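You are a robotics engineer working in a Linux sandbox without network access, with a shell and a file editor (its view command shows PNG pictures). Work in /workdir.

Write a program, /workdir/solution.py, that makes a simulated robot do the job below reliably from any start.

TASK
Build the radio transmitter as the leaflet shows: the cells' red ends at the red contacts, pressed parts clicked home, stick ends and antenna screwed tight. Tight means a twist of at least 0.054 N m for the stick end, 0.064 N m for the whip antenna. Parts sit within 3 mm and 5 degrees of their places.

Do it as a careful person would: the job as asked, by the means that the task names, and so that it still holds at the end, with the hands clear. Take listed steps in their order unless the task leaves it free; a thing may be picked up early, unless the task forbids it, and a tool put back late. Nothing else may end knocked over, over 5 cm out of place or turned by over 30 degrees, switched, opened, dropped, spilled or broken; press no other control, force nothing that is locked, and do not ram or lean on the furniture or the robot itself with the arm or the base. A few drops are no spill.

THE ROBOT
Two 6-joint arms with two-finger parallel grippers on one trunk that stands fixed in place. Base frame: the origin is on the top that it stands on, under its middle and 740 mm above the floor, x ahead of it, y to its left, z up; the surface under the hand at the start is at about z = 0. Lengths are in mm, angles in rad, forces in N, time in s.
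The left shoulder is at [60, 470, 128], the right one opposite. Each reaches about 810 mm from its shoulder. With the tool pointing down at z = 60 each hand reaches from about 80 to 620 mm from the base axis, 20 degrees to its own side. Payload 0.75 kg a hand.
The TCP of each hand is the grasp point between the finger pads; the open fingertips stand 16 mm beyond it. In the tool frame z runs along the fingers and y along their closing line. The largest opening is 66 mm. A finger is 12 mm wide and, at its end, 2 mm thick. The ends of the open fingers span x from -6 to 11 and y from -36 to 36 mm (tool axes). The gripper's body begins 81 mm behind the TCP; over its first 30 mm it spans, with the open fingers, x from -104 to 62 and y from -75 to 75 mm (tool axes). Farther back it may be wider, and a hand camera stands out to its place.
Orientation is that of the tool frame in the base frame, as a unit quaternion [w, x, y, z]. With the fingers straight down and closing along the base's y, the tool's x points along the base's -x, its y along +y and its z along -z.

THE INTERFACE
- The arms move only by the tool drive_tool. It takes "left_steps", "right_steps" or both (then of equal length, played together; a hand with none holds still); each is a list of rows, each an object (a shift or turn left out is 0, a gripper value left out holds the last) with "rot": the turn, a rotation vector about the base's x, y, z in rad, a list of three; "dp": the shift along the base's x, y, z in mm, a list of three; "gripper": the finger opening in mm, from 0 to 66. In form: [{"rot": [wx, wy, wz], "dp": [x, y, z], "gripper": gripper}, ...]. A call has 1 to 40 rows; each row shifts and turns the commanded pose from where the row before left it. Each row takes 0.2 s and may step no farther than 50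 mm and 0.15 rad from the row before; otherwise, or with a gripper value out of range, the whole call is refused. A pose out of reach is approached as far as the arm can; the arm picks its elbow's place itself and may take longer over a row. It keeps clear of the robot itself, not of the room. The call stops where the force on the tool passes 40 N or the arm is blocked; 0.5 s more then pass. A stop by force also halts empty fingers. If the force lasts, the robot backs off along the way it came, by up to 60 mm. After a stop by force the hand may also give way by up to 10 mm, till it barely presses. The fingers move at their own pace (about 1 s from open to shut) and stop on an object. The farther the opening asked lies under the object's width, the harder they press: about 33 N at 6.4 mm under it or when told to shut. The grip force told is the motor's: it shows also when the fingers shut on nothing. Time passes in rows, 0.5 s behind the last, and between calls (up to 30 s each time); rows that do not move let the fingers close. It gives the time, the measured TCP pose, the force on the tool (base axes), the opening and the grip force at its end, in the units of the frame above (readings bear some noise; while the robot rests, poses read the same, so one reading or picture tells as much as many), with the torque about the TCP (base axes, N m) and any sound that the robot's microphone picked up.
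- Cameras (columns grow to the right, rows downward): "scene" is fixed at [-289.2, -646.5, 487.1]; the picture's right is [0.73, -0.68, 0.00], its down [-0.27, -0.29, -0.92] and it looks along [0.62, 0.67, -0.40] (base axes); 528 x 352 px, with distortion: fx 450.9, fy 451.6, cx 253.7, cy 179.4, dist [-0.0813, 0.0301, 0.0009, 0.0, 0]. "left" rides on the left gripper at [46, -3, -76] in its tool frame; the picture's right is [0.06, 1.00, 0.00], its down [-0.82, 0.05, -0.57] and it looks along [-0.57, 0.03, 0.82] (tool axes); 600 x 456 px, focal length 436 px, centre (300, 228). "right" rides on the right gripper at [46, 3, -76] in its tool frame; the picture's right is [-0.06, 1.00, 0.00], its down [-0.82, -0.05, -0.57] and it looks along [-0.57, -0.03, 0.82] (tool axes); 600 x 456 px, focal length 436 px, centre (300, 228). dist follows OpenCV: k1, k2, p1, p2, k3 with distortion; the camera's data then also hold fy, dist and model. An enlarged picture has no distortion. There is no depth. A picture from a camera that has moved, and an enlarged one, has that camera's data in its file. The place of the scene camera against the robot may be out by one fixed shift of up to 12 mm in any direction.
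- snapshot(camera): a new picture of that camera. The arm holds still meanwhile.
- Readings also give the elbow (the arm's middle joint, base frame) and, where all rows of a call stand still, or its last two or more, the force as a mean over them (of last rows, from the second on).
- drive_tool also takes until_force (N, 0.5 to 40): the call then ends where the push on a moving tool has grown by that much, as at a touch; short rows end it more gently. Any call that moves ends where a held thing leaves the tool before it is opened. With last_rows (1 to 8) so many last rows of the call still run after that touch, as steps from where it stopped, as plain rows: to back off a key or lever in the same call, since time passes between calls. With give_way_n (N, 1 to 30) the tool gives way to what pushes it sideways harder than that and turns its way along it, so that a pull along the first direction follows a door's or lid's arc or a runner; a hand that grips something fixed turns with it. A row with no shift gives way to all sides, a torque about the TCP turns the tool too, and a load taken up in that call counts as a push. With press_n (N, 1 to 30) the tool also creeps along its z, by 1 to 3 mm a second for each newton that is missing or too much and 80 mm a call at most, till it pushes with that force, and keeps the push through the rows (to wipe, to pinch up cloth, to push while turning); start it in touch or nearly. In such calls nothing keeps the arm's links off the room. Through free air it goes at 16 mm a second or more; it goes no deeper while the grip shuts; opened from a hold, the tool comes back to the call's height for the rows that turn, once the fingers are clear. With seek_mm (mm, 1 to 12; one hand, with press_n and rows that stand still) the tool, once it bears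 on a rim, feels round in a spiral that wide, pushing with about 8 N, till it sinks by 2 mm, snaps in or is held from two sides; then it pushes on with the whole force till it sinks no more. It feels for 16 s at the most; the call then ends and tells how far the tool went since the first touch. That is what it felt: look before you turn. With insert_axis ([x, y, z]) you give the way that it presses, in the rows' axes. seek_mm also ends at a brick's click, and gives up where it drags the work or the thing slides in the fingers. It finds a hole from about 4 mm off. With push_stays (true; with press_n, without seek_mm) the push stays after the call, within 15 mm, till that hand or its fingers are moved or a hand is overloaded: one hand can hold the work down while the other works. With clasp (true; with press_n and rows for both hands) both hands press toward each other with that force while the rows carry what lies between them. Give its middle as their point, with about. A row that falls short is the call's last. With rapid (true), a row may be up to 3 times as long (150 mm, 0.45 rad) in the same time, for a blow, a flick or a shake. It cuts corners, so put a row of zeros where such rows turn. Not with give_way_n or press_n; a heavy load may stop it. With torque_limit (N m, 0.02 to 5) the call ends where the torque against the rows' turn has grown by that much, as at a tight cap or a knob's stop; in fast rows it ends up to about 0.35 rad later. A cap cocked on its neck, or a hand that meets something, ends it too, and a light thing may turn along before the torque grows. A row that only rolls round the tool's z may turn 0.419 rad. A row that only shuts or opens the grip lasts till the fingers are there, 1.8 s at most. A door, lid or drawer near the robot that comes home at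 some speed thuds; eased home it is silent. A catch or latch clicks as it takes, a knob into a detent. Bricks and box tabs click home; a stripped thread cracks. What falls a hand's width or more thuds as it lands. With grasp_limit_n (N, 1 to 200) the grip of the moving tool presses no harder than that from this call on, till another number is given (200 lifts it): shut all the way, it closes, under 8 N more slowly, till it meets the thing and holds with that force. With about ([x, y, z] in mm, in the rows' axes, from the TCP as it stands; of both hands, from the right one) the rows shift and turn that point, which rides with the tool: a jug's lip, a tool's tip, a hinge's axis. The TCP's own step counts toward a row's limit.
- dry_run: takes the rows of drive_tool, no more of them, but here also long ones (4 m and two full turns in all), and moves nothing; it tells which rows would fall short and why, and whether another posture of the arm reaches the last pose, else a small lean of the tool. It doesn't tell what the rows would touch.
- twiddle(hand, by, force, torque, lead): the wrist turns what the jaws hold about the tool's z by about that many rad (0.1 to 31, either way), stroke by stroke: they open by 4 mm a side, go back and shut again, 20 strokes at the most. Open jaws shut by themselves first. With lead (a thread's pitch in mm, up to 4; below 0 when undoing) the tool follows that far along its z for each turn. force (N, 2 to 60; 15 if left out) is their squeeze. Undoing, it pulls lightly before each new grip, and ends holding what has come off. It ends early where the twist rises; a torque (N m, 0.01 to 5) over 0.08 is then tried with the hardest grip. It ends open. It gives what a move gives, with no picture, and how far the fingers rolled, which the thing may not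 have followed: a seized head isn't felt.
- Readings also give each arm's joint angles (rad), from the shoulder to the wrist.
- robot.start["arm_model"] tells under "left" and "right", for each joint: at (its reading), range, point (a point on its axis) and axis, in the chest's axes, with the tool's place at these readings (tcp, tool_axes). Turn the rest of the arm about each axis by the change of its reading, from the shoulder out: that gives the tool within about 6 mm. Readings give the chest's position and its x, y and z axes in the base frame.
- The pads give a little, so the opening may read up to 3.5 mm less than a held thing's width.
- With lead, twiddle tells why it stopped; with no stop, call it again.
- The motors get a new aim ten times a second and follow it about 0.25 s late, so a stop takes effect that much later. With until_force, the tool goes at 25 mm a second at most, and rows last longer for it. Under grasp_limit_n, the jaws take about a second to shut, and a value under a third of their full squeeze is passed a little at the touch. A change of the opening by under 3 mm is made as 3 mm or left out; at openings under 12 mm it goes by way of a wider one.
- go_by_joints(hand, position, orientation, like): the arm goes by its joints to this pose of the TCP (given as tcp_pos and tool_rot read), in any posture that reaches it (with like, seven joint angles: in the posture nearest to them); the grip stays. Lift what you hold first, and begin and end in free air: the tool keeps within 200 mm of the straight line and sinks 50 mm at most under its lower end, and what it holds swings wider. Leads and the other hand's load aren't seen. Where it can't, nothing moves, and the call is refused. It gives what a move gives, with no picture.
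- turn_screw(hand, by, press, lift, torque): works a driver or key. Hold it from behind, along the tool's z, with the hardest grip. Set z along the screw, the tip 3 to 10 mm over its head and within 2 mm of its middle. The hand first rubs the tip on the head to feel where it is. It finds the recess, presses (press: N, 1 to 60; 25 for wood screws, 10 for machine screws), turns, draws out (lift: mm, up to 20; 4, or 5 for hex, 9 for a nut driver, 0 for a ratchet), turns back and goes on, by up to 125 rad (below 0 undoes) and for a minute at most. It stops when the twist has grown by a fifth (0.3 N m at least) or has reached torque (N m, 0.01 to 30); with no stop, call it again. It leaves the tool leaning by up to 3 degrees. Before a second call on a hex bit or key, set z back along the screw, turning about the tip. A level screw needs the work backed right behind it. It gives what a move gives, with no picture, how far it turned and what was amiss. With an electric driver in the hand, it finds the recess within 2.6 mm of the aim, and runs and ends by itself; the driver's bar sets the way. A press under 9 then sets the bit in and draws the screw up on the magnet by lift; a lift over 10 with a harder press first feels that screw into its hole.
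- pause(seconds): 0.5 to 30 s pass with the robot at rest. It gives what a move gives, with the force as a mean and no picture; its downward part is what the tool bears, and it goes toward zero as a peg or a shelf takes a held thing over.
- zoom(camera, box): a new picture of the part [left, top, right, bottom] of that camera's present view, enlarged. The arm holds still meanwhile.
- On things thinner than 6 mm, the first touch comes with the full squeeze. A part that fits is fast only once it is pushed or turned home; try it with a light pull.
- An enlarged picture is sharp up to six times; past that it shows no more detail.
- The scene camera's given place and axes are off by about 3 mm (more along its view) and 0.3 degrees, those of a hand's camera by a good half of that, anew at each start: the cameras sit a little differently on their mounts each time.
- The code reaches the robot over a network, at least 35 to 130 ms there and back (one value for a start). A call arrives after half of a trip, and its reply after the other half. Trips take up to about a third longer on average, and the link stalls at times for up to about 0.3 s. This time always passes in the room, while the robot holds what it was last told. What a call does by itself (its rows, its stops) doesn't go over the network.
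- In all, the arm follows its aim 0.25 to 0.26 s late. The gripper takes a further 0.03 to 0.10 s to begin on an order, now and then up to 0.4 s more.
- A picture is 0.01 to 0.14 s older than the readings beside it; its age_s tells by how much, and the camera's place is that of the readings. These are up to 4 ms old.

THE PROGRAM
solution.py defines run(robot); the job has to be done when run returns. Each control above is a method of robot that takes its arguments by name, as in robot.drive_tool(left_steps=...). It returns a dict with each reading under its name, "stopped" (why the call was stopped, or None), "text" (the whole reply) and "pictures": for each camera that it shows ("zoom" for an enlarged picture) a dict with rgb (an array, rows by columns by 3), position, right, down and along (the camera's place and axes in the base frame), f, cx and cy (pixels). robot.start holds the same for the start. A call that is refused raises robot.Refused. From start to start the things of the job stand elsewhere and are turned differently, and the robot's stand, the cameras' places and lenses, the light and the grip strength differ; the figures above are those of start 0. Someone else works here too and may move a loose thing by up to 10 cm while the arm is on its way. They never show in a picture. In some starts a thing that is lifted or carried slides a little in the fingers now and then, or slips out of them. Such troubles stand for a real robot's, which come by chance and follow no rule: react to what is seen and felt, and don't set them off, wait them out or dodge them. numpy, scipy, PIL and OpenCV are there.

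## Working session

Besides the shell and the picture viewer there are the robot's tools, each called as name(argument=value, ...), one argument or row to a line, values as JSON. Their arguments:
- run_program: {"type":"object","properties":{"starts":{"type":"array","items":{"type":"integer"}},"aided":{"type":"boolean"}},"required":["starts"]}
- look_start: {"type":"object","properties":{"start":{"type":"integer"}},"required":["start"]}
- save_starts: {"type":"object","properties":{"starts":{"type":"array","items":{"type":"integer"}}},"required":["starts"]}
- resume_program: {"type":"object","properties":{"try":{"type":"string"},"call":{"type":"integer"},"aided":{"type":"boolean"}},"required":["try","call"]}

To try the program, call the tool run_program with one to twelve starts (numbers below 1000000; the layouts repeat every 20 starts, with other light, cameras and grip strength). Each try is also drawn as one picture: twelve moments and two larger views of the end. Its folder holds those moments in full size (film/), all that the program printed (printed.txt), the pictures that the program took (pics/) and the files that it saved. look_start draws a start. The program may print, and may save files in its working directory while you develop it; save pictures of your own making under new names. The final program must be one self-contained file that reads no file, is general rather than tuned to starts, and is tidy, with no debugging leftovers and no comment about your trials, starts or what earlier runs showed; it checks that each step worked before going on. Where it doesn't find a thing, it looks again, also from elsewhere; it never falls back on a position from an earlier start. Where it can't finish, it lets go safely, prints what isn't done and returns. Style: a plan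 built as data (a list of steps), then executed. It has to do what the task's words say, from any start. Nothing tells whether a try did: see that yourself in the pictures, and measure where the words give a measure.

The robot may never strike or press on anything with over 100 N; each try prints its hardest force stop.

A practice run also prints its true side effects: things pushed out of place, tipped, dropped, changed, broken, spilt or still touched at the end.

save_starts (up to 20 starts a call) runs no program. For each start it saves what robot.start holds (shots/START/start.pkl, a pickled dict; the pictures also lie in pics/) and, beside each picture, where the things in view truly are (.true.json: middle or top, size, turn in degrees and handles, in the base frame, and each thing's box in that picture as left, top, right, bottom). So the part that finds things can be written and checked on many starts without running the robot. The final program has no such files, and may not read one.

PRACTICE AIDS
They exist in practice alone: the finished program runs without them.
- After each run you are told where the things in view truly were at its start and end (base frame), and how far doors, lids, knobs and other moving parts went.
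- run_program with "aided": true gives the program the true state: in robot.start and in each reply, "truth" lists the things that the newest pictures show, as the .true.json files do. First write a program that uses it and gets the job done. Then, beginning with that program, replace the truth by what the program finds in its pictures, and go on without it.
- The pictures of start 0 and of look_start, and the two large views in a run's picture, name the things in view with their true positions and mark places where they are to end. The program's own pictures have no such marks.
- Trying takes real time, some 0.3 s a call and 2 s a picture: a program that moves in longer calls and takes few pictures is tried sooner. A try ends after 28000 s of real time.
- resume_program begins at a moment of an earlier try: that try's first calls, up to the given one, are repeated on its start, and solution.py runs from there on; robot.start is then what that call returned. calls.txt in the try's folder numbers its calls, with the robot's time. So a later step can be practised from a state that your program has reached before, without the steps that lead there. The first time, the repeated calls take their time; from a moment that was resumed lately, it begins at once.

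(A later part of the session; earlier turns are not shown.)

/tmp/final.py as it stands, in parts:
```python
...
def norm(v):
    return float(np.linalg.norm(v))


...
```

run_program(
  starts=[135,136,137,138,139,140,141,142,143,144],
)

```text
start 135: the program ran to its end; ended at 1145 s after 979 calls; force stops 0; side effects: none; picture: runs/062_start135/film.png
truly, at the start (base frame, mm): transmitter case middle [277.0, -3.0, 22.0], turned -85.0 degrees; red gimbal middle [390.0, -179.0, 28.0], turned -90.0 degrees; blue gimbal middle [390.0, -259.0, 28.0], turned -90.0 degrees; face plate middle [335.0, 242.0, 19.0], turned -99.0 degrees; screen middle [229.0, 305.0, 12.0], turned -99.0 degrees; radio module middle [165.0, 274.0, 9.0], turned 174.0 degrees; stick end middle [342.0, -163.0, 12.0], turned 69.0 degrees; trim knob middle [312.0, -178.0, 13.0], turned -124.0 degrees; round cell middle [167.0, -181.0, 9.0], turned -178.0 degrees; stick end middle [294.0, -232.0, 12.0], turned -48.0 degrees; trim knob middle [427.0, -292.0, 13.0], turned -153.0 degrees; round cell middle [176.0, -322.0, 9.0], turned 90.0 degrees; whip antenna middle [390.0, -325.0, 40.0], turned -90.0 degrees; transmitter leaflet middle [558.0, 19.0, 133.0], turned -89.0 degrees; face plate tray middle [299.0, 248.0, 7.0], turned -99.0 degrees; gimbal tray middle [320.0, -245.0, 8.0], turned -90.0 degrees
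truly, at the end (base frame, mm): transmitter case middle [256.0, -22.0, 22.0], turned 93.0 degrees; red gimbal middle [238.0, -73.0, 28.0], turned 4.0 degrees; blue gimbal middle [234.0, 27.0, 28.0], turned 93.0 degrees; face plate middle [256.0, -22.0, 36.0], turned 93.0 degrees; screen middle [292.0, -20.0, 39.0], turned -87.0 degrees; stick end middle [238.0, -73.0, 52.0], turned 117.0 degrees; trim knob middle [199.0, 49.0, 43.0], turned -18.0 degrees; stick end middle [234.0, 27.0, 52.0], turned 72.0 degrees; trim knob middle [205.0, -98.0, 43.0], turned -89.0 degrees; whip antenna middle [202.0, -24.0, 71.0], turned -57.0 degrees; face plate tray middle [299.0, 248.0, 7.0], turned -99.0 degrees; gimbal tray middle [322.0, -245.0, 8.0], turned -90.0 degrees
first stick end: the stick end slipped out of the fingers
the transmitter is built

start 136: the program ran to its end; ended at 1015 s after 887 calls; force stops 0; side effects: none; picture: runs/062_start136/film.png
truly, at the start (base frame, mm): transmitter case middle [359.0, 42.0, 22.0], turned 97.0 degrees; red gimbal middle [321.0, -276.0, 28.0], turned 18.0 degrees; blue gimbal middle [422.0, -212.0, 28.0], turned -90.0 degrees; face plate middle [385.0, 308.0, 19.0], turned -93.0 degrees; screen middle [274.0, 359.0, 12.0], turned -93.0 degrees; radio module middle [265.0, 286.0, 14.0], turned -62.0 degrees; stick end middle [322.0, -154.0, 11.0], turned -29.0 degrees; trim knob middle [216.0, -237.0, 8.0], turned 174.0 degrees; round cell middle [217.0, -169.0, 9.0], turned 86.0 degrees; stick end middle [352.0, -168.0, 16.0], turned -90.0 degrees; trim knob middle [216.0, -102.0, 8.0], turned 98.0 degrees; round cell middle [283.0, -190.0, 17.0], turned -84.0 degrees; whip antenna middle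 [422.0, -278.0, 40.0], turned -90.0 degrees; gimbal tray middle [352.0, -198.0, 8.0], turned -90.0 degrees; face plate tray middle [349.0, 310.0, 7.0], turned -93.0 degrees; transmitter leaflet middle [602.0, 19.0, 133.0], turned -93.0 degrees
truly, at the end (base frame, mm): transmitter case middle [233.0, -8.0, 22.0], turned 178.0 degrees; red gimbal middle [282.0, -29.0, 28.0], turned -91.0 degrees; blue gimbal middle [182.0, -27.0, 28.0], turned 88.0 degrees; face plate middle [233.0, -8.0, 36.0], turned 178.0 degrees; screen middle [234.0, 28.0, 39.0], turned -1.0 degrees; stick end middle [182.0, -27.0, 52.0], turned -92.0 degrees; trim knob middle [305.0, -64.0, 43.0], turned 175.0 degrees; stick end middle [282.0, -29.0, 52.0], turned 136.0 degrees; trim knob middle [157.0, -59.0, 43.0], turned -117.0 degrees; whip antenna middle [231.0, -62.0, 71.0], turned -169.0 degrees; face plate tray middle [349.0, 310.0, 7.0], turned -93.0 degrees; gimbal tray middle [342.0, -207.0, 8.0], turned -90.0 degrees
red gimbal: the red gimbal slipped out of the fingers
the transmitter is built

start 137: the program ran to its end; ended at 995 s after 848 calls; force stops 0; side effects: none; picture: runs/062_start137/film.png
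truly, at the start (base frame, mm): transmitter case middle [267.0, 16.0, 22.0], turned -170.0 degrees; red gimbal middle [370.0, -179.0, 28.0], turned -90.0 degrees; blue gimbal middle [304.0, -265.0, 28.0], turned 28.0 degrees; face plate middle [332.0, 284.0, 19.0], turned -81.0 degrees; screen middle [213.0, 310.0, 12.0], turned -81.0 degrees; radio module middle [229.0, 188.0, 14.0], turned 46.0 degrees; stick end middle [306.0, -124.0, 6.0], turned -90.0 degrees; trim knob middle [264.0, -347.0, 13.0], turned 12.0 degrees; round cell middle [243.0, -184.0, 14.0], turned -146.0 degrees; stick end middle [300.0, -215.0, 16.0], turned -90.0 degrees; trim knob middle [408.0, -290.0, 13.0], turned 136.0 degrees; round cell middle [203.0, -322.0, 17.0], turned 62.0 degrees; whip antenna middle [370.0, -325.0, 40.0], turned -90.0 degrees; gimbal tray middle [300.0, -245.0, 8.0], turned -90.0 degrees; transmitter leaflet middle [563.0, 72.0, 133.0], turned -89.0 degrees; face plate tray middle [297.0, 278.0, 7.0], turned -81.0 degrees
truly, at the end (base frame, mm): transmitter case middle [241.0, -30.0, 22.0], turned -179.0 degrees; red gimbal middle [291.0, -49.0, 28.0], turned 92.0 degrees; blue gimbal middle [191.0, -51.0, 28.0], turned 92.0 degrees; face plate middle [241.0, -30.0, 36.0], turned -179.0 degrees; screen middle [240.0, 6.0, 39.0], turned 0.0 degrees; stick end middle [291.0, -49.0, 52.0], turned 160.0 degrees; trim knob middle [168.0, -85.0, 43.0], turned 15.0 degrees; stick end middle [191.0, -51.0, 52.0], turned 71.0 degrees; trim knob middle [316.0, -82.0, 43.0], turned 135.0 degrees; whip antenna middle [242.0, -84.0, 71.0], turned -179.0 degrees; face plate tray middle [297.0, 278.0, 7.0], turned -81.0 degrees; gimbal tray middle [293.0, -255.0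, 8.0], turned -90.0 degrees
first trim knob: the trim knob has moved
the transmitter is built

start 138: the program ran to its end; ended at 960 s after 845 calls; force stops 0; side effects: none; picture: runs/062_start138/film.png
truly, at the start (base frame, mm): transmitter case middle [219.0, 1.0, 22.0], turned -31.0 degrees; red gimbal middle [301.0, -273.0, 28.0], turned 113.0 degrees; blue gimbal middle [384.0, -252.0, 28.0], turned -88.0 degrees; face plate middle [345.0, 297.0, 20.0], turned 173.0 degrees; screen middle [201.0, 286.0, 12.0], turned -89.0 degrees; radio module middle [189.0, 156.0, 14.0], turned 20.0 degrees; stick end middle [311.0, -162.0, 16.0], turned -88.0 degrees; trim knob middle [333.0, -327.0, 13.0], turned 75.0 degrees; round cell middle [167.0, -189.0, 9.0], turned 95.0 degrees; stick end middle [275.0, -212.0, 12.0], turned 24.0 degrees; trim knob middle [171.0, -362.0, 8.0], turned -111.0 degrees; round cell middle [208.0, -246.0, 19.0], turned 20.0 degrees; whip antenna middle [386.0, -317.0, 40.0], turned -88.0 degrees; gimbal tray middle [313.0, -240.0, 8.0], turned -88.0 degrees; face plate tray middle [280.0, 242.0, 7.0], turned -89.0 degrees; transmitter leaflet middle [554.0, -27.0, 133.0], turned -91.0 degrees
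truly, at the end (base frame, mm): transmitter case middle [258.0, -20.0, 22.0], turned 180.0 degrees; red gimbal middle [307.0, -41.0, 28.0], turned 178.0 degrees; blue gimbal middle [207.0, -40.0, 28.0], turned 89.0 degrees; face plate middle [258.0, -20.0, 36.0], turned 179.0 degrees; screen middle [258.0, 16.0, 39.0], turned 0.0 degrees; stick end middle [207.0, -40.0, 52.0], turned -21.0 degrees; trim knob middle [331.0, -75.0, 43.0], turned 91.0 degrees; stick end middle [307.0, -41.0, 52.0], turned -133.0 degrees; trim knob middle [183.0, -74.0, 43.0], turned -158.0 degrees; whip antenna middle [257.0, -74.0, 71.0], turned -176.0 degrees; face plate tray middle [280.0, 242.0, 7.0], turned -89.0 degrees; gimbal tray middle [309.0, -243.0, 8.0], turned -88.0 degrees
the transmitter is built

start 139: the program ran to its end; ended at 1028 s after 883 calls; force stops 0; side effects: none; picture: runs/062_start139/film.png
truly, at the start (base frame, mm): transmitter case middle [375.0, -8.0, 22.0], turned 164.0 degrees; red gimbal middle [415.0, -196.0, 28.0], turned -85.0 degrees; blue gimbal middle [421.0, -276.0, 28.0], turned -85.0 degrees; face plate middle [373.0, 225.0, 19.0], turned -99.0 degrees; screen middle [267.0, 288.0, 12.0], turned -99.0 degrees; radio module middle [255.0, 194.0, 14.0], turned -99.0 degrees; stick end middle [362.0, -194.0, 11.0], turned -101.0 degrees; trim knob middle [336.0, -302.0, 13.0], turned -35.0 degrees; stick end middle [340.0, -225.0, 11.0], turned -55.0 degrees; trim knob middle [467.0, -352.0, 13.0], turned 163.0 degrees; round cell middle [272.0, -424.0, 9.0], turned -175.0 degrees; whip antenna middle [427.0, -341.0, 40.0], turned -85.0 degrees; gimbal tray middle [350.0, -268.0, 8.0], turned -85.0 degrees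; face plate tray middle [337.0, 231.0, 7.0], turned -99.0 degrees; transmitter leaflet middle [606.0, -78.0, 133.0], turned -89.0 degrees
truly, at the end (base frame, mm): transmitter case middle [254.0, -20.0, 22.0], turned 179.0 degrees; red gimbal middle [304.0, -41.0, 28.0], turned 178.0 degrees; blue gimbal middle [204.0, -40.0, 28.0], turned 88.0 degrees; face plate middle [254.0, -20.0, 36.0], turned 179.0 degrees; screen middle [254.0, 16.0, 39.0], turned 0.0 degrees; stick end middle [304.0, -41.0, 52.0], turned -48.0 degrees; stick end middle [204.0, -40.0, 52.0], turned -68.0 degrees; trim knob middle [327.0, -75.0, 43.0], turned -160.0 degrees; whip antenna middle [253.0, -74.0, 71.0], turned -41.0 degrees; gimbal tray middle [348.0, -269.0, 8.0], turned -86.0 degrees; face plate tray middle [337.0, 231.0, 7.0], turned -99.0 degrees
the transmitter is built

start 140: the program ran to its end; ended at 1198 s after 988 calls; force stops 0; side effects: none; picture: runs/062_start140/film.png
truly, at the start (base frame, mm): transmitter case middle [273.0, 32.0, 22.0], turned 84.0 degrees; red gimbal middle [395.0, -198.0, 28.0], turned -90.0 degrees; blue gimbal middle [318.0, -327.0, 28.0], turned 140.0 degrees; face plate middle [303.0, 302.0, 19.0], turned -74.0 degrees; screen middle [181.0, 314.0, 12.0], turned -74.0 degrees; radio module middle [225.0, 193.0, 14.0], turned 120.0 degrees; stick end middle [325.0, -185.0, 16.0], turned -90.0 degrees; trim knob middle [238.0, -260.0, 13.0], turned 175.0 degrees; round cell middle [169.0, -178.0, 9.0], turned 76.0 degrees; stick end middle [341.0, -229.0, 12.0], turned -171.0 degrees; trim knob middle [433.0, -356.0, 13.0], turned -27.0 degrees; round cell middle [166.0, -311.0, 9.0], turned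 -83.0 degrees; whip antenna middle [395.0, -344.0, 40.0], turned -90.0 degrees; gimbal tray middle [325.0, -263.0, 8.0], turned -90.0 degrees; transmitter leaflet middle [562.0, -17.0, 133.0], turned -90.0 degrees; face plate tray middle [268.0, 292.0, 7.0], turned -74.0 degrees
truly, at the end (base frame, mm): transmitter case middle [253.0, -26.0, 22.0], turned 88.0 degrees; red gimbal middle [230.0, -76.0, 28.0], turned 178.0 degrees; blue gimbal middle [235.0, 24.0, 28.0], turned 179.0 degrees; face plate middle [253.0, -26.0, 36.0], turned 88.0 degrees; screen middle [289.0, -28.0, 39.0], turned 87.0 degrees; stick end middle [235.0, 24.0, 52.0], turned -2.0 degrees; trim knob middle [196.0, -98.0, 43.0], turned -164.0 degrees; stick end middle [230.0, -76.0, 52.0], turned 134.0 degrees; trim knob middle [202.0, 50.0, 43.0], turned 112.0 degrees; whip antenna middle [199.0, -24.0, 71.0], turned 44.0 degrees; face plate tray middle [268.0, 292.0, 7.0], turned -74.0 degrees; gimbal tray middle [319.0, -268.0, 8.0], turned -91.0 degrees
first cell: the cell slipped out of the fingers
red gimbal: the red gimbal doesn't enter its seat
red gimbal: the red gimbal doesn't enter its seat
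the transmitter is built

start 141: the program ran to its end; ended at 1014 s after 889 calls; force stops 0; side effects: none; picture: runs/062_start141/film.png
truly, at the start (base frame, mm): transmitter case middle [235.0, -2.0, 22.0], turned -127.0 degrees; red gimbal middle [364.0, -188.0, 28.0], turned -91.0 degrees; blue gimbal middle [362.0, -268.0, 28.0], turned -91.0 degrees; face plate middle [300.0, 261.0, 19.0], turned -85.0 degrees; screen middle [183.0, 295.0, 12.0], turned -85.0 degrees; radio module middle [206.0, 189.0, 14.0], turned -130.0 degrees; stick end middle [294.0, -174.0, 16.0], turned -91.0 degrees; trim knob middle [275.0, -312.0, 13.0], turned -26.0 degrees; round cell middle [191.0, -277.0, 15.0], turned -80.0 degrees; stick end middle [262.0, -207.0, 12.0], turned 73.0 degrees; trim knob middle [431.0, -348.0, 8.0], turned 24.0 degrees; round cell middle [208.0, -353.0, 18.0], turned 31.0 degrees; whip antenna middle [361.0, -334.0, 40.0], turned -91.0 degrees; gimbal tray middle [292.0, -252.0, 8.0], turned -91.0 degrees; transmitter leaflet middle [537.0, -95.0, 133.0], turned -88.0 degrees; face plate tray middle [265.0, 257.0, 7.0], turned -85.0 degrees
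truly, at the end (base frame, mm): transmitter case middle [261.0, -22.0, 22.0], turned -179.0 degrees; red gimbal middle [311.0, -40.0, 28.0], turned 0.0 degrees; blue gimbal middle [211.0, -43.0, 28.0], turned -179.0 degrees; face plate middle [261.0, -22.0, 36.0], turned -179.0 degrees; screen middle [260.0, 14.0, 39.0], turned 1.0 degrees; stick end middle [311.0, -40.0, 52.0], turned -135.0 degrees; trim knob middle [188.0, -77.0, 43.0], turned 47.0 degrees; stick end middle [211.0, -43.0, 52.0], turned -178.0 degrees; trim knob middle [336.0, -74.0, 43.0], turned -45.0 degrees; whip antenna middle [262.0, -76.0, 71.0], turned -65.0 degrees; face plate tray middle [265.0, 257.0, 7.0], turned -85.0 degrees; gimbal tray middle [289.0, -257.0, 8.0], turned -91.0 degrees
blue gimbal: the blue gimbal has moved
the transmitter is built

start 142: the program ran to its end; ended at 1166 s after 952 calls; force stops 0; side effects: none; picture: runs/062_start142/film.png
truly, at the start (base frame, mm): transmitter case middle [202.0, -57.0, 22.0], turned -34.0 degrees; red gimbal middle [341.0, -202.0, 28.0], turned -78.0 degrees; blue gimbal middle [357.0, -280.0, 28.0], turned -78.0 degrees; face plate middle [304.0, 304.0, 18.0], turned 36.0 degrees; screen middle [183.0, 196.0, 12.0], turned 123.0 degrees; radio module middle [223.0, 120.0, 14.0], turned 164.0 degrees; stick end middle [328.0, -166.0, 11.0], turned -85.0 degrees; round cell middle [183.0, -214.0, 15.0], turned -132.0 degrees; stick end middle [244.0, -192.0, 11.0], turned -6.0 degrees; trim knob middle [256.0, -338.0, 13.0], turned 59.0 degrees; round cell middle [202.0, -356.0, 14.0], turned -68.0 degrees; whip antenna middle [371.0, -344.0, 40.0], turned -78.0 degrees; transmitter leaflet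 middle [557.0, -12.0, 133.0], turned -91.0 degrees; face plate tray middle [274.0, 212.0, 7.0], turned -76.0 degrees; gimbal tray middle [286.0, -281.0, 8.0], turned -78.0 degrees
truly, at the end (base frame, mm): transmitter case middle [261.0, -29.0, 22.0], turned 179.0 degrees; red gimbal middle [311.0, -50.0, 28.0], turned -1.0 degrees; blue gimbal middle [210.0, -48.0, 28.0], turned 0.0 degrees; face plate middle [261.0, -29.0, 36.0], turned 179.0 degrees; screen middle [262.0, 7.0, 39.0], turned 179.0 degrees; stick end middle [210.0, -48.0, 52.0], turned 41.0 degrees; trim knob middle [334.0, -84.0, 43.0], turned 163.0 degrees; stick end middle [311.0, -50.0, 52.0], turned 159.0 degrees; trim knob middle [186.0, -82.0, 43.0], turned 102.0 degrees; whip antenna middle [260.0, -83.0, 71.0], turned -23.0 degrees; gimbal tray middle [281.0, -282.0, 8.0], turned -78.0 degrees; face plate tray middle [274.0, 212.0, 7.0], turned -76.0 degrees
first cell: the fingers don't get hold of the cell
first cell: the fingers don't get hold of the cell
the transmitter is built

start 143: the program ran to its end; ended at 943 s after 837 calls; force stops 0; side effects: none; picture: runs/062_start143/film.png
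truly, at the start (base frame, mm): transmitter case middle [340.0, 18.0, 22.0], turned -111.0 degrees; red gimbal middle [372.0, -186.0, 28.0], turned -90.0 degrees; blue gimbal middle [289.0, -328.0, 28.0], turned -78.0 degrees; face plate middle [322.0, 282.0, 19.0], turned -104.0 degrees; screen middle [223.0, 354.0, 12.0], turned -104.0 degrees; radio module middle [195.0, 293.0, 14.0], turned -38.0 degrees; stick end middle [268.0, -179.0, 12.0], turned 109.0 degrees; trim knob middle [299.0, -120.0, 8.0], turned -11.0 degrees; round cell middle [203.0, -178.0, 15.0], turned 76.0 degrees; stick end middle [302.0, -222.0, 16.0], turned -90.0 degrees; trim knob middle [165.0, -366.0, 8.0], turned -44.0 degrees; round cell middle [161.0, -272.0, 9.0], turned -90.0 degrees; whip antenna middle [372.0, -332.0, 40.0], turned -90.0 degrees; transmitter leaflet middle [561.0, 34.0, 133.0], turned -94.0 degrees; gimbal tray middle [302.0, -252.0, 8.0], turned -90.0 degrees; face plate tray middle [287.0, 291.0, 7.0], turned -104.0 degrees
truly, at the end (base frame, mm): transmitter case middle [253.0, -16.0, 22.0], turned 178.0 degrees; red gimbal middle [302.0, -37.0, 28.0], turned -2.0 degrees; blue gimbal middle [202.0, -34.0, 28.0], turned -2.0 degrees; face plate middle [253.0, -16.0, 36.0], turned 178.0 degrees; screen middle [254.0, 20.0, 39.0], turned -2.0 degrees; stick end middle [302.0, -37.0, 52.0], turned -25.0 degrees; trim knob middle [325.0, -72.0, 43.0], turned 52.0 degrees; stick end middle [202.0, -34.0, 52.0], turned -138.0 degrees; trim knob middle [177.0, -67.0, 43.0], turned -94.0 degrees; whip antenna middle [251.0, -70.0, 71.0], turned -25.0 degrees; face plate tray middle [287.0, 291.0, 7.0], turned -104.0 degrees; gimbal tray middle [296.0,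 -256.0, 8.0], turned -91.0 degrees
the transmitter is built

start 144: the program ran to its end; ended at 1252 s after 1021 calls; force stops 0; side effects: none; picture: runs/062_start144/film.png
truly, at the start (base frame, mm): transmitter case middle [346.0, 99.0, 22.0], turned -88.0 degrees; red gimbal middle [377.0, -127.0, 28.0], turned 87.0 degrees; blue gimbal middle [402.0, -213.0, 28.0], turned -93.0 degrees; face plate middle [398.0, 345.0, 19.0], turned -86.0 degrees; screen middle [274.0, 374.0, 12.0], turned -119.0 degrees; radio module middle [290.0, 288.0, 14.0], turned -86.0 degrees; stick end middle [298.0, -106.0, 11.0], turned -2.0 degrees; trim knob middle [285.0, -162.0, 13.0], turned -40.0 degrees; round cell middle [144.0, -122.0, 9.0], turned -113.0 degrees; stick end middle [359.0, -200.0, 11.0], turned 85.0 degrees; trim knob middle [423.0, -153.0, 13.0], turned 73.0 degrees; whip antenna middle [399.0, -279.0, 40.0], turned -93.0 degrees; gimbal tray middle [333.0, -196.0, 8.0], turned -93.0 degrees; face plate tray middle [362.0, 343.0, 7.0], turned -86.0 degrees; transmitter leaflet middle [620.0, 109.0, 133.0], turned -90.0 degrees
truly, at the end (base frame, mm): transmitter case middle [265.0, 7.0, 22.0], turned 179.0 degrees; red gimbal middle [315.0, -13.0, 28.0], turned -179.0 degrees; blue gimbal middle [215.0, -12.0, 28.0], turned 91.0 degrees; face plate middle [265.0, 7.0, 36.0], turned 180.0 degrees; screen middle [266.0, 43.0, 39.0], turned 0.0 degrees; stick end middle [315.0, -13.0, 52.0], turned -178.0 degrees; trim knob middle [191.0, -46.0, 43.0], turned -44.0 degrees; stick end middle [215.0, -12.0, 52.0], turned -66.0 degrees; trim knob middle [339.0, -47.0, 43.0], turned 71.0 degrees; whip antenna middle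 [265.0, -47.0, 71.0], turned 180.0 degrees; face plate tray middle [361.0, 343.0, 7.0], turned -86.0 degrees; gimbal tray middle [328.0, -198.0, 8.0], turned -94.0 degrees
the transmitter is built
```

```bash
cd /workdir/runs/062_start139; ls; ls pics | tail -8; ls film; cat printed.txt; tail -5 calls.txt
```

```text
calls.txt
film
film.png
pics
printed.txt
solution.py
910_right.json
910_right.png
924_right.json
924_right.png
937_right.json
937_right.png
938_zoom.json
938_zoom.png
00_0s.png
01_37s.png
02_75s.png
03_126s.png
04_174s.png
05_247s.png
06_340s.png
07_473s.png
08_614s.png
09_758s.png
10_886s.png
11_1028s.png
the transmitter is built
879 1022.2 s snapshot
880 1022.3 s zoom
881 1024.0 s drive_tool
882 1026.5 s drive_tool
883 1027.5 s drive_tool
```

View /workdir/runs/062_start139/film.png

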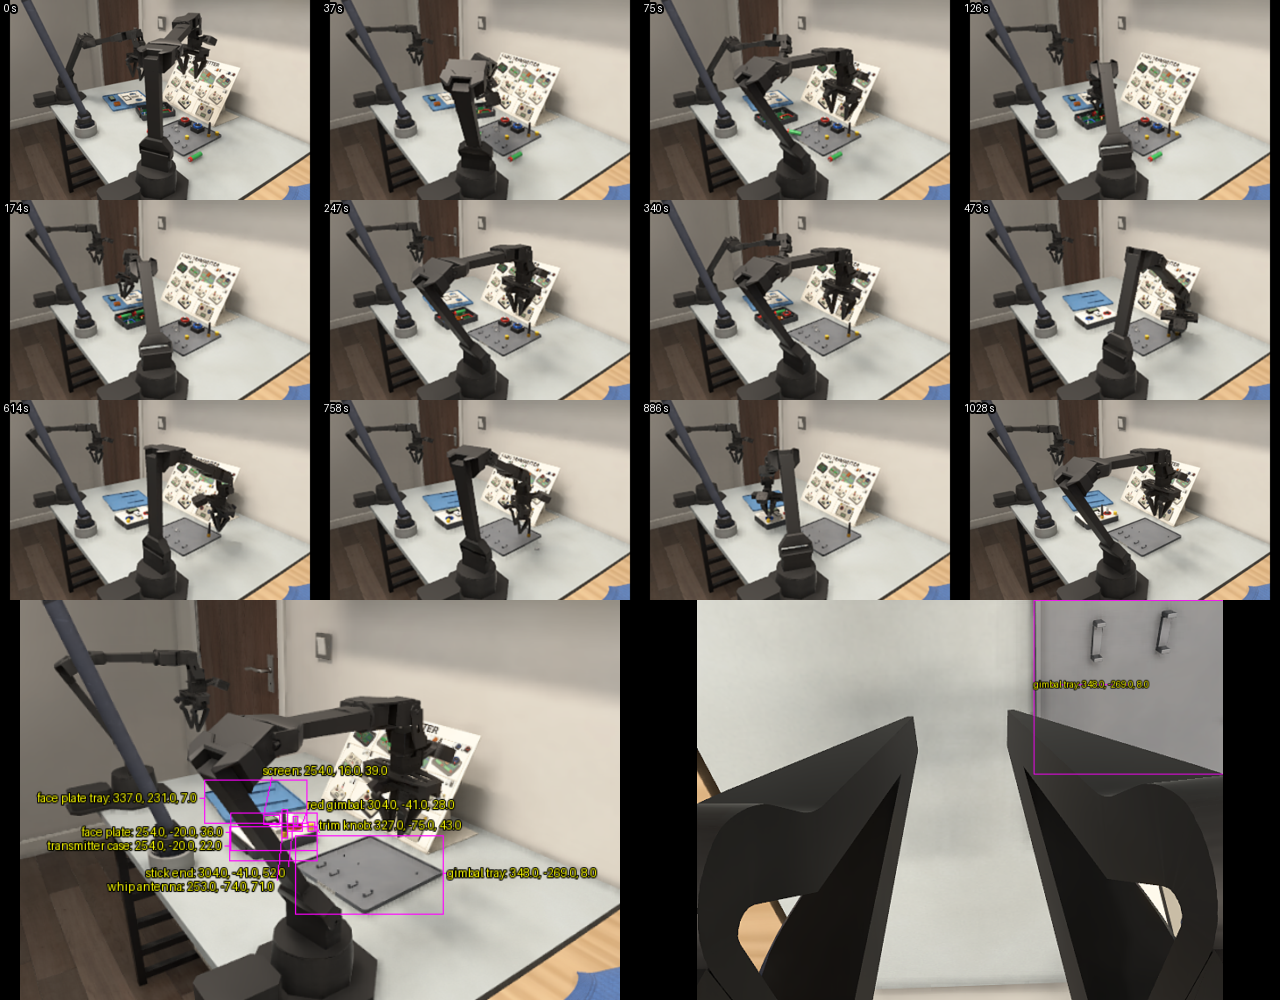

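```bash
cd /workdir/dev; cat > endsheet.py <<'E'
import sys, glob, os, cv2, numpy as np
run = sys.argv[1]
tiles = []
for d in sorted(glob.glob('/workdir/runs/%s_start*' % run)):
    fs = sorted(glob.glob(d + '/pics/*_right.png'), key=lambda f: int(os.path.basename(f).split('_')[0]))
    im = cv2.imread(fs[-int(sys.argv[2]) if len(sys.argv) > 2 else -1])
    im = cv2.resize(im, (480, 365), interpolation=cv2.INTER_AREA)
    cv2.putText(im, d.split('start')[-1], (5, 22), 0, 0.8, (0, 0, 255), 2)
    tiles.append(im)
while len(tiles) % 4: tiles.append(np.zeros_like(tiles[0]))
cv2.imwrite('/workdir/pics/a.png', np.vstack([np.hstack(tiles[i:i+4]) for i in range(0, len(tiles), 4)]))
E
python3 endsheet.py 062; ls /workdir/runs/062_start139/pics | wc -l; ls /workdir/runs/062_start139/pics | grep png | tr '\n' ' '
```

```text
342
000_left.png 000_right.png 000_scene.png 003_left.png 006_left.png 008_left.png 010_left.png 013_left.png 015_left.png 017_left.png 020_left.png 022_left.png 026_right.png 028_right.png 030_right.png 033_right.png 035_right.png 037_right.png 040_right.png 042_right.png 044_right.png 048_zoom.png 066_right.png 068_right.png 071_right.png 076_left.png 078_left.png 080_left.png 083_left.png 088_right.png 090_zoom.png 094_zoom.png 107_zoom.png 108_right.png 113_zoom.png 114_right.png 135_right.png 136_zoom.png 140_zoom.png 143_zoom.png 154_zoom.png 155_right.png 159_zoom.png 160_right.png 183_right.png 184_zoom.png 189_left.png 192_zoom.png 195_zoom.png 205_zoom.png 206_left.png 210_zoom.png 211_left.png 232_left.png 233_zoom.png 237_left.png 255_left.png 256_zoom.png 261_right.png 263_zoom.png 266_zoom.png 276_zoom.png 277_right.png 281_zoom.png 282_right.png 302_right.png 303_zoom.png 306_zoom.png 309_zoom.png 319_zoom.png 320_right.png 324_zoom.png 325_right.png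 346_right.png 347_zoom.png 352_left.png 354_zoom.png 357_zoom.png 367_zoom.png 368_left.png 372_zoom.png 373_left.png 400_left.png 401_zoom.png 404_zoom.png 407_zoom.png 417_zoom.png 418_left.png 422_zoom.png 423_left.png 441_left.png 442_zoom.png 446_left.png 465_left.png 466_zoom.png 470_right.png 472_zoom.png 475_zoom.png 487_zoom.png 488_right.png 492_zoom.png 493_right.png 514_right.png 515_zoom.png 518_zoom.png 521_zoom.png 530_zoom.png 531_right.png 535_zoom.png 536_right.png 555_right.png 556_zoom.png 559_zoom.png 561_zoom.png 564_zoom.png 580_zoom.png 582_zoom.png 584_zoom.png 588_zoom.png 603_zoom.png 605_zoom.png 608_zoom.png 618_zoom.png 619_right.png 623_zoom.png 624_right.png 642_right.png 643_zoom.png 645_right.png 659_right.png 672_right.png 686_right.png 700_right.png 701_zoom.png 704_zoom.png 706_zoom.png 708_zoom.png 711_zoom.png 726_zoom.png 729_zoom.png 731_zoom.png 734_zoom.png 749_zoom.png 751_zoom.png 754_zoom.png 764_zoom.png 765_right.png 769_zoom.png 770_right.png 784_right.png 785_zoom.png 787_right.png 800_right.png 814_right.png 827_right.png 841_right.png 842_zoom.png 845_zoom.png 848_zoom.png 857_zoom.png 858_right.png 863_zoom.png 864_right.png 881_right.png 882_zoom.png 884_right.png 897_right.png 910_right.png 924_right.png 937_right.png 938_zoom.png 
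```

View /workdir/pics/a.png

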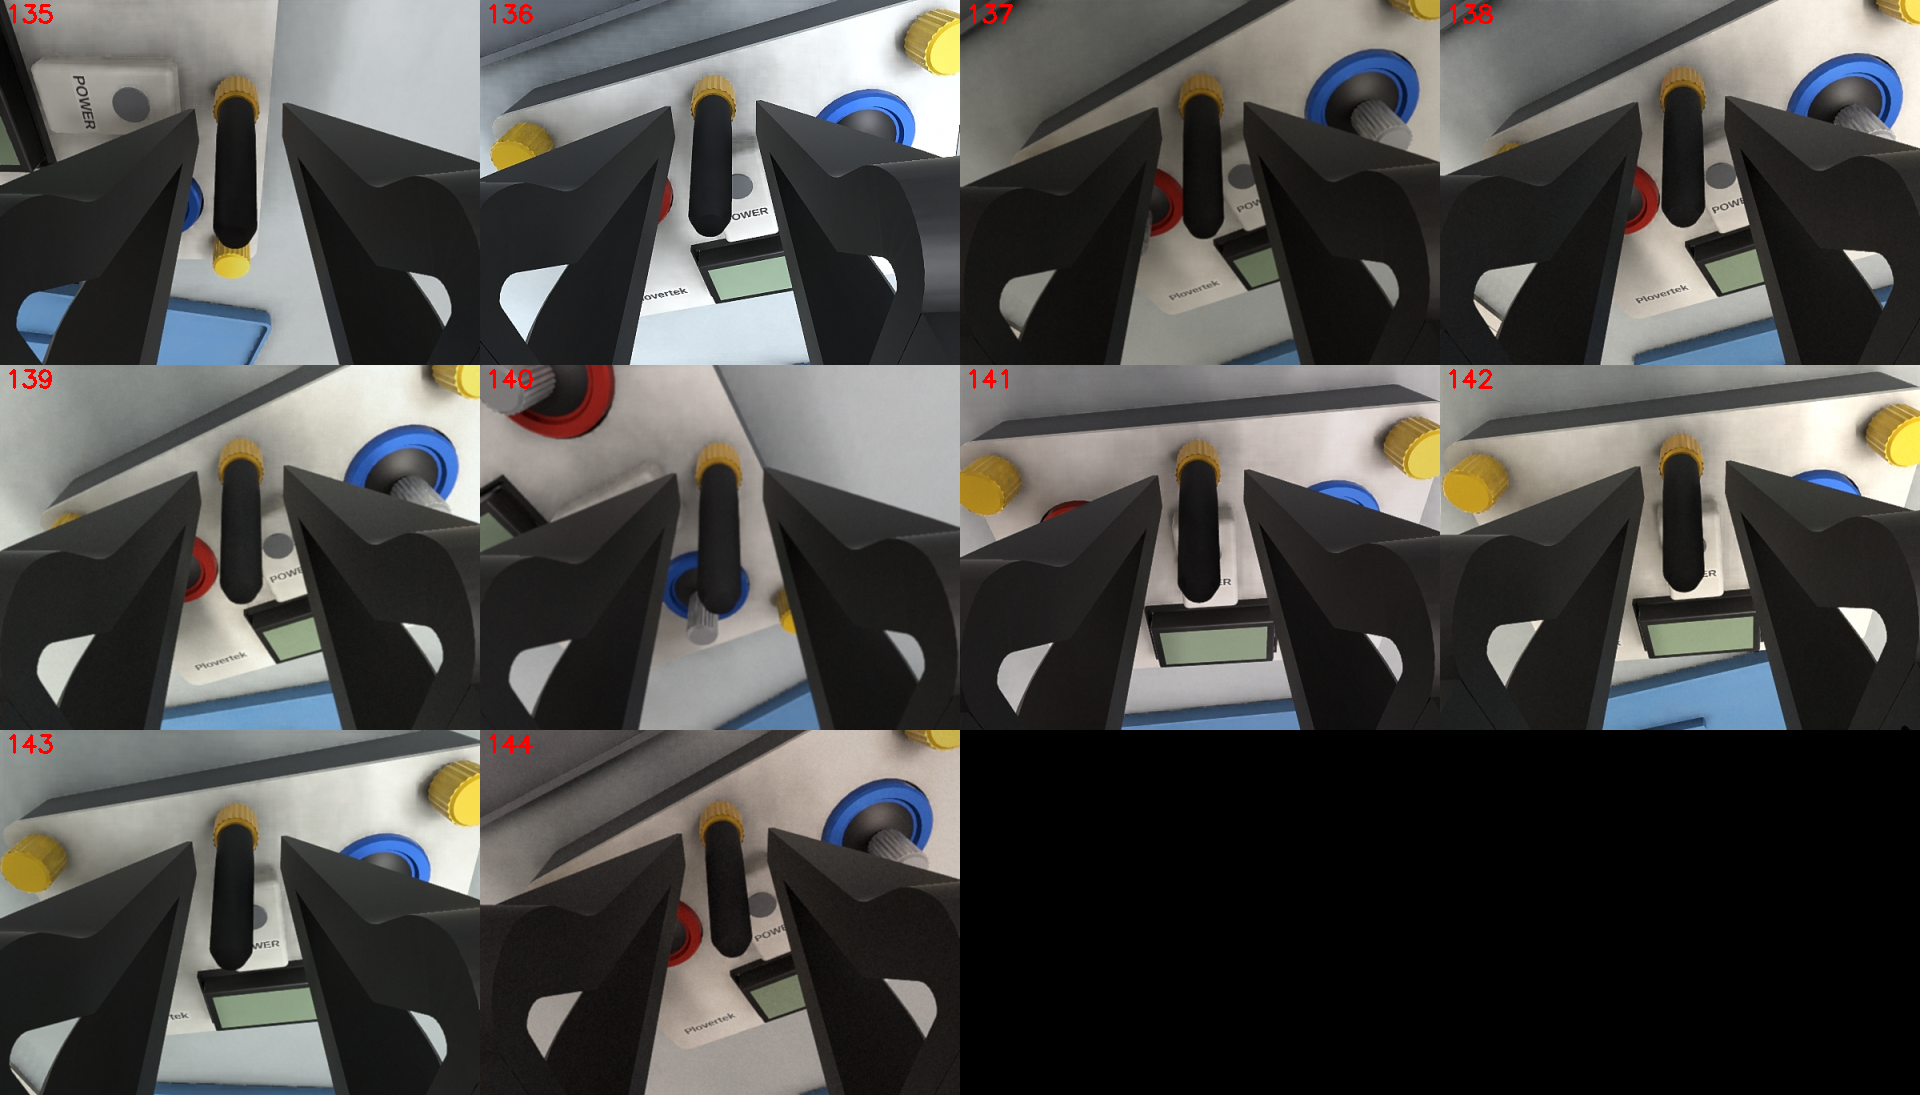

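```bash
cd /workdir/dev; cat > cellsheet.py <<'E'
import sys, glob, os, cv2, numpy as np
run = sys.argv[1]
tiles = []
for d in sorted(glob.glob('/workdir/runs/%s_start*' % run)):
    fs = sorted(glob.glob(d + '/pics/*.png'), key=lambda f: int(os.path.basename(f).split('_')[0]))
    best = (0, None)
    for f in fs:
        if 'scene' in f or 'zoom' in f: continue
        im = cv2.imread(f); h = cv2.cvtColor(im, cv2.COLOR_BGR2HSV)
        H, S, V = [h[..., k].astype(int) for k in range(3)]
        cell = ((H > 45) & (H < 72) & (S > 110) & (V > 90)).sum()
        orange = ((H > 7) & (H < 17) & (S > 170) & (V > 110)).sum()
        pcb = ((H > 66) & (H < 90) & (S > 120) & (V < 130)).sum()
        s = min(cell, 16000) * (pcb > 3000) * (1 + (orange > 1500))
        if s >= best[0]: best = (s, f)
    im = cv2.resize(cv2.imread(best[1]), (480, 365), interpolation=cv2.INTER_AREA)
    cv2.putText(im, d.split('start')[-1] + ' ' + os.path.basename(best[1])[:-4], (5, 22), 0, 0.7, (0, 0, 255), 2)
    tiles.append(im)
while len(tiles) % 4: tiles.append(np.zeros_like(tiles[0]))
cv2.imwrite('/workdir/pics/a.png', np.vstack([np.hstack(tiles[i:i+4]) for i in range(0, len(tiles), 4)]))
E
python3 cellsheet.py 062
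cat > seats.py <<'E'
import re, sys, numpy as np
SEATS = {'red gimbal': [(-50, 20, 28)], 'blue gimbal': [(50, 20, 28)], 'face plate': [(0, 0, 36)], 'screen': [(0, -36, 39)],
         'stick end': [(-50, 20, 52), (50, 20, 52)], 'trim knob': [(-74, 54, 43), (74, 54, 43)], 'whip antenna': [(0, 54, 71)]}
for line in sys.stdin:
    items = [(m[0].strip(), np.array(eval(m[1])), float(m[2])) for m in re.findall(r'([a-z ]+) middle (\[.*?\]), turned (\S+)', line)]
    if not items: continue
    _, c, a = next(i for i in items if 'case' in i[0]); a = np.radians(a)
    R = np.array([[np.cos(a), np.sin(a), 0], [-np.sin(a), np.cos(a), 0], [0, 0, 1]])
    e = [(min(np.linalg.norm(R @ (p - (*c[:2], 0)) - s) for s in SEATS[n]), n) for n, p, t in items if n in SEATS]
    print(line[:3], len(e), 'worst %.1f %s' % max(e))
E
python3 seats.py <<'E'
135 transmitter case middle [256.0, -22.0, 22.0], turned 93.0 degrees; red gimbal middle [238.0, -73.0, 28.0], turned 4.0 degrees; blue gimbal middle [234.0, 27.0, 28.0], turned 93.0 degrees; face plate middle [256.0, -22.0, 36.0], turned 93.0 degrees; screen middle [292.0, -20.0, 39.0], turned -87.0 degrees; stick end middle [238.0, -73.0, 52.0], turned 117.0 degrees; trim knob middle [199.0, 49.0, 43.0], turned -18.0 degrees; stick end middle [234.0, 27.0, 52.0], turned 72.0 degrees; trim knob middle [205.0, -98.0, 43.0], turned -89.0 degrees; whip antenna middle [202.0, -24.0, 71.0], turned -57.0 degrees
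136 transmitter case middle [233.0, -8.0, 22.0], turned 178.0 degrees; red gimbal middle [282.0, -29.0, 28.0], turned -91.0 degrees; blue gimbal middle [182.0, -27.0, 28.0], turned 88.0 degrees; face plate middle [233.0, -8.0, 36.0], turned 178.0 degrees; screen middle [234.0, 28.0, 39.0], turned -1.0 degrees; stick end middle [182.0, -27.0, 52.0], turned -92.0 degrees; trim knob middle [305.0, -64.0, 43.0], turned 175.0 degrees; stick end middle [282.0, -29.0, 52.0], turned 136.0 degrees; trim knob middle [157.0, -59.0, 43.0], turned -117.0 degrees; whip antenna middle [231.0, -62.0, 71.0], turned -169.0 degrees
137 transmitter case middle [241.0, -30.0, 22.0], turned -179.0 degrees; red gimbal middle [291.0, -49.0, 28.0], turned 92.0 degrees; blue gimbal middle [191.0, -51.0, 28.0], turned 92.0 degrees; face plate middle [241.0, -30.0, 36.0], turned -179.0 degrees; screen middle [240.0, 6.0, 39.0], turned 0.0 degrees; stick end middle [291.0, -49.0, 52.0], turned 160.0 degrees; trim knob middle [168.0, -85.0, 43.0], turned 15.0 degrees; stick end middle [191.0, -51.0, 52.0], turned 71.0 degrees; trim knob middle [316.0, -82.0, 43.0], turned 135.0 degrees; whip antenna middle [242.0, -84.0, 71.0], turned -179.0 degrees
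138 transmitter case middle [258.0, -20.0, 22.0], turned 180.0 degrees; red gimbal middle [307.0, -41.0, 28.0], turned 178.0 degrees; blue gimbal middle [207.0, -40.0, 28.0], turned 89.0 degrees; face plate middle [258.0, -20.0, 36.0], turned 179.0 degrees; screen middle [258.0, 16.0, 39.0], turned 0.0 degrees; stick end middle [207.0, -40.0, 52.0], turned -21.0 degrees; trim knob middle [331.0, -75.0, 43.0], turned 91.0 degrees; stick end middle [307.0, -41.0, 52.0], turned -133.0 degrees; trim knob middle [183.0, -74.0, 43.0], turned -158.0 degrees; whip antenna middle [257.0, -74.0, 71.0], turned -176.0 degrees
139 transmitter case middle [254.0, -20.0, 22.0], turned 179.0 degrees; red gimbal middle [304.0, -41.0, 28.0], turned 178.0 degrees; blue gimbal middle [204.0, -40.0, 28.0], turned 88.0 degrees; face plate middle [254.0, -20.0, 36.0], turned 179.0 degrees; screen middle [254.0, 16.0, 39.0], turned 0.0 degrees; stick end middle [304.0, -41.0, 52.0], turned -48.0 degrees; stick end middle [204.0, -40.0, 52.0], turned -68.0 degrees; trim knob middle [327.0, -75.0, 43.0], turned -160.0 degrees; whip antenna middle [253.0, -74.0, 71.0], turned -41.0 degrees
140 transmitter case middle [253.0, -26.0, 22.0], turned 88.0 degrees; red gimbal middle [230.0, -76.0, 28.0], turned 178.0 degrees; blue gimbal middle [235.0, 24.0, 28.0], turned 179.0 degrees; face plate middle [253.0, -26.0, 36.0], turned 88.0 degrees; screen middle [289.0, -28.0, 39.0], turned 87.0 degrees; stick end middle [235.0, 24.0, 52.0], turned -2.0 degrees; trim knob middle [196.0, -98.0, 43.0], turned -164.0 degrees; stick end middle [230.0, -76.0, 52.0], turned 134.0 degrees; trim knob middle [202.0, 50.0, 43.0], turned 112.0 degrees; whip antenna middle [199.0, -24.0, 71.0], turned 44.0 degrees
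141 transmitter case middle [261.0, -22.0, 22.0], turned -179.0 degrees; red gimbal middle [311.0, -40.0, 28.0], turned 0.0 degrees; blue gimbal middle [211.0, -43.0, 28.0], turned -179.0 degrees; face plate middle [261.0, -22.0, 36.0], turned -179.0 degrees; screen middle [260.0, 14.0, 39.0], turned 1.0 degrees; stick end middle [311.0, -40.0, 52.0], turned -135.0 degrees; trim knob middle [188.0, -77.0, 43.0], turned 47.0 degrees; stick end middle [211.0, -43.0, 52.0], turned -178.0 degrees; trim knob middle [336.0, -74.0, 43.0], turned -45.0 degrees; whip antenna middle [262.0, -76.0, 71.0], turned -65.0 degrees
142 transmitter case middle [261.0, -29.0, 22.0], turned 179.0 degrees; red gimbal middle [311.0, -50.0, 28.0], turned -1.0 degrees; blue gimbal middle [210.0, -48.0, 28.0], turned 0.0 degrees; face plate middle [261.0, -29.0, 36.0], turned 179.0 degrees; screen middle [262.0, 7.0, 39.0], turned 179.0 degrees; stick end middle [210.0, -48.0, 52.0], turned 41.0 degrees; trim knob middle [334.0, -84.0, 43.0], turned 163.0 degrees; stick end middle [311.0, -50.0, 52.0], turned 159.0 degrees; trim knob middle [186.0, -82.0, 43.0], turned 102.0 degrees; whip antenna middle [260.0, -83.0, 71.0], turned -23.0 degrees
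143 transmitter case middle [253.0, -16.0, 22.0], turned 178.0 degrees; red gimbal middle [302.0, -37.0, 28.0], turned -2.0 degrees; blue gimbal middle [202.0, -34.0, 28.0], turned -2.0 degrees; face plate middle [253.0, -16.0, 36.0], turned 178.0 degrees; screen middle [254.0, 20.0, 39.0], turned -2.0 degrees; stick end middle [302.0, -37.0, 52.0], turned -25.0 degrees; trim knob middle [325.0, -72.0, 43.0], turned 52.0 degrees; stick end middle [202.0, -34.0, 52.0], turned -138.0 degrees; trim knob middle [177.0, -67.0, 43.0], turned -94.0 degrees; whip antenna middle [251.0, -70.0, 71.0], turned -25.0 degrees
144 transmitter case middle [265.0, 7.0, 22.0], turned 179.0 degrees; red gimbal middle [315.0, -13.0, 28.0], turned -179.0 degrees; blue gimbal middle [215.0, -12.0, 28.0], turned 91.0 degrees; face plate middle [265.0, 7.0, 36.0], turned 180.0 degrees; screen middle [266.0, 43.0, 39.0], turned 0.0 degrees; stick end middle [315.0, -13.0, 52.0], turned -178.0 degrees; trim knob middle [191.0, -46.0, 43.0], turned -44.0 degrees; stick end middle [215.0, -12.0, 52.0], turned -66.0 degrees; trim knob middle [339.0, -47.0, 43.0], turned 71.0 degrees; whip antenna middle [265.0, -47.0, 71.0], turned 180.0 degrees
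E
```

```text
135 9 worst 1.2 trim knob
136 9 worst 0.8 stick end
137 9 worst 0.7 trim knob
138 9 worst 1.4 trim knob
139 8 worst 0.9 stick end
140 9 worst 1.5 stick end
141 9 worst 1.2 stick end
142 9 worst 0.7 stick end
143 9 worst 0.8 stick end
144 9 worst 1.6 trim knob
```

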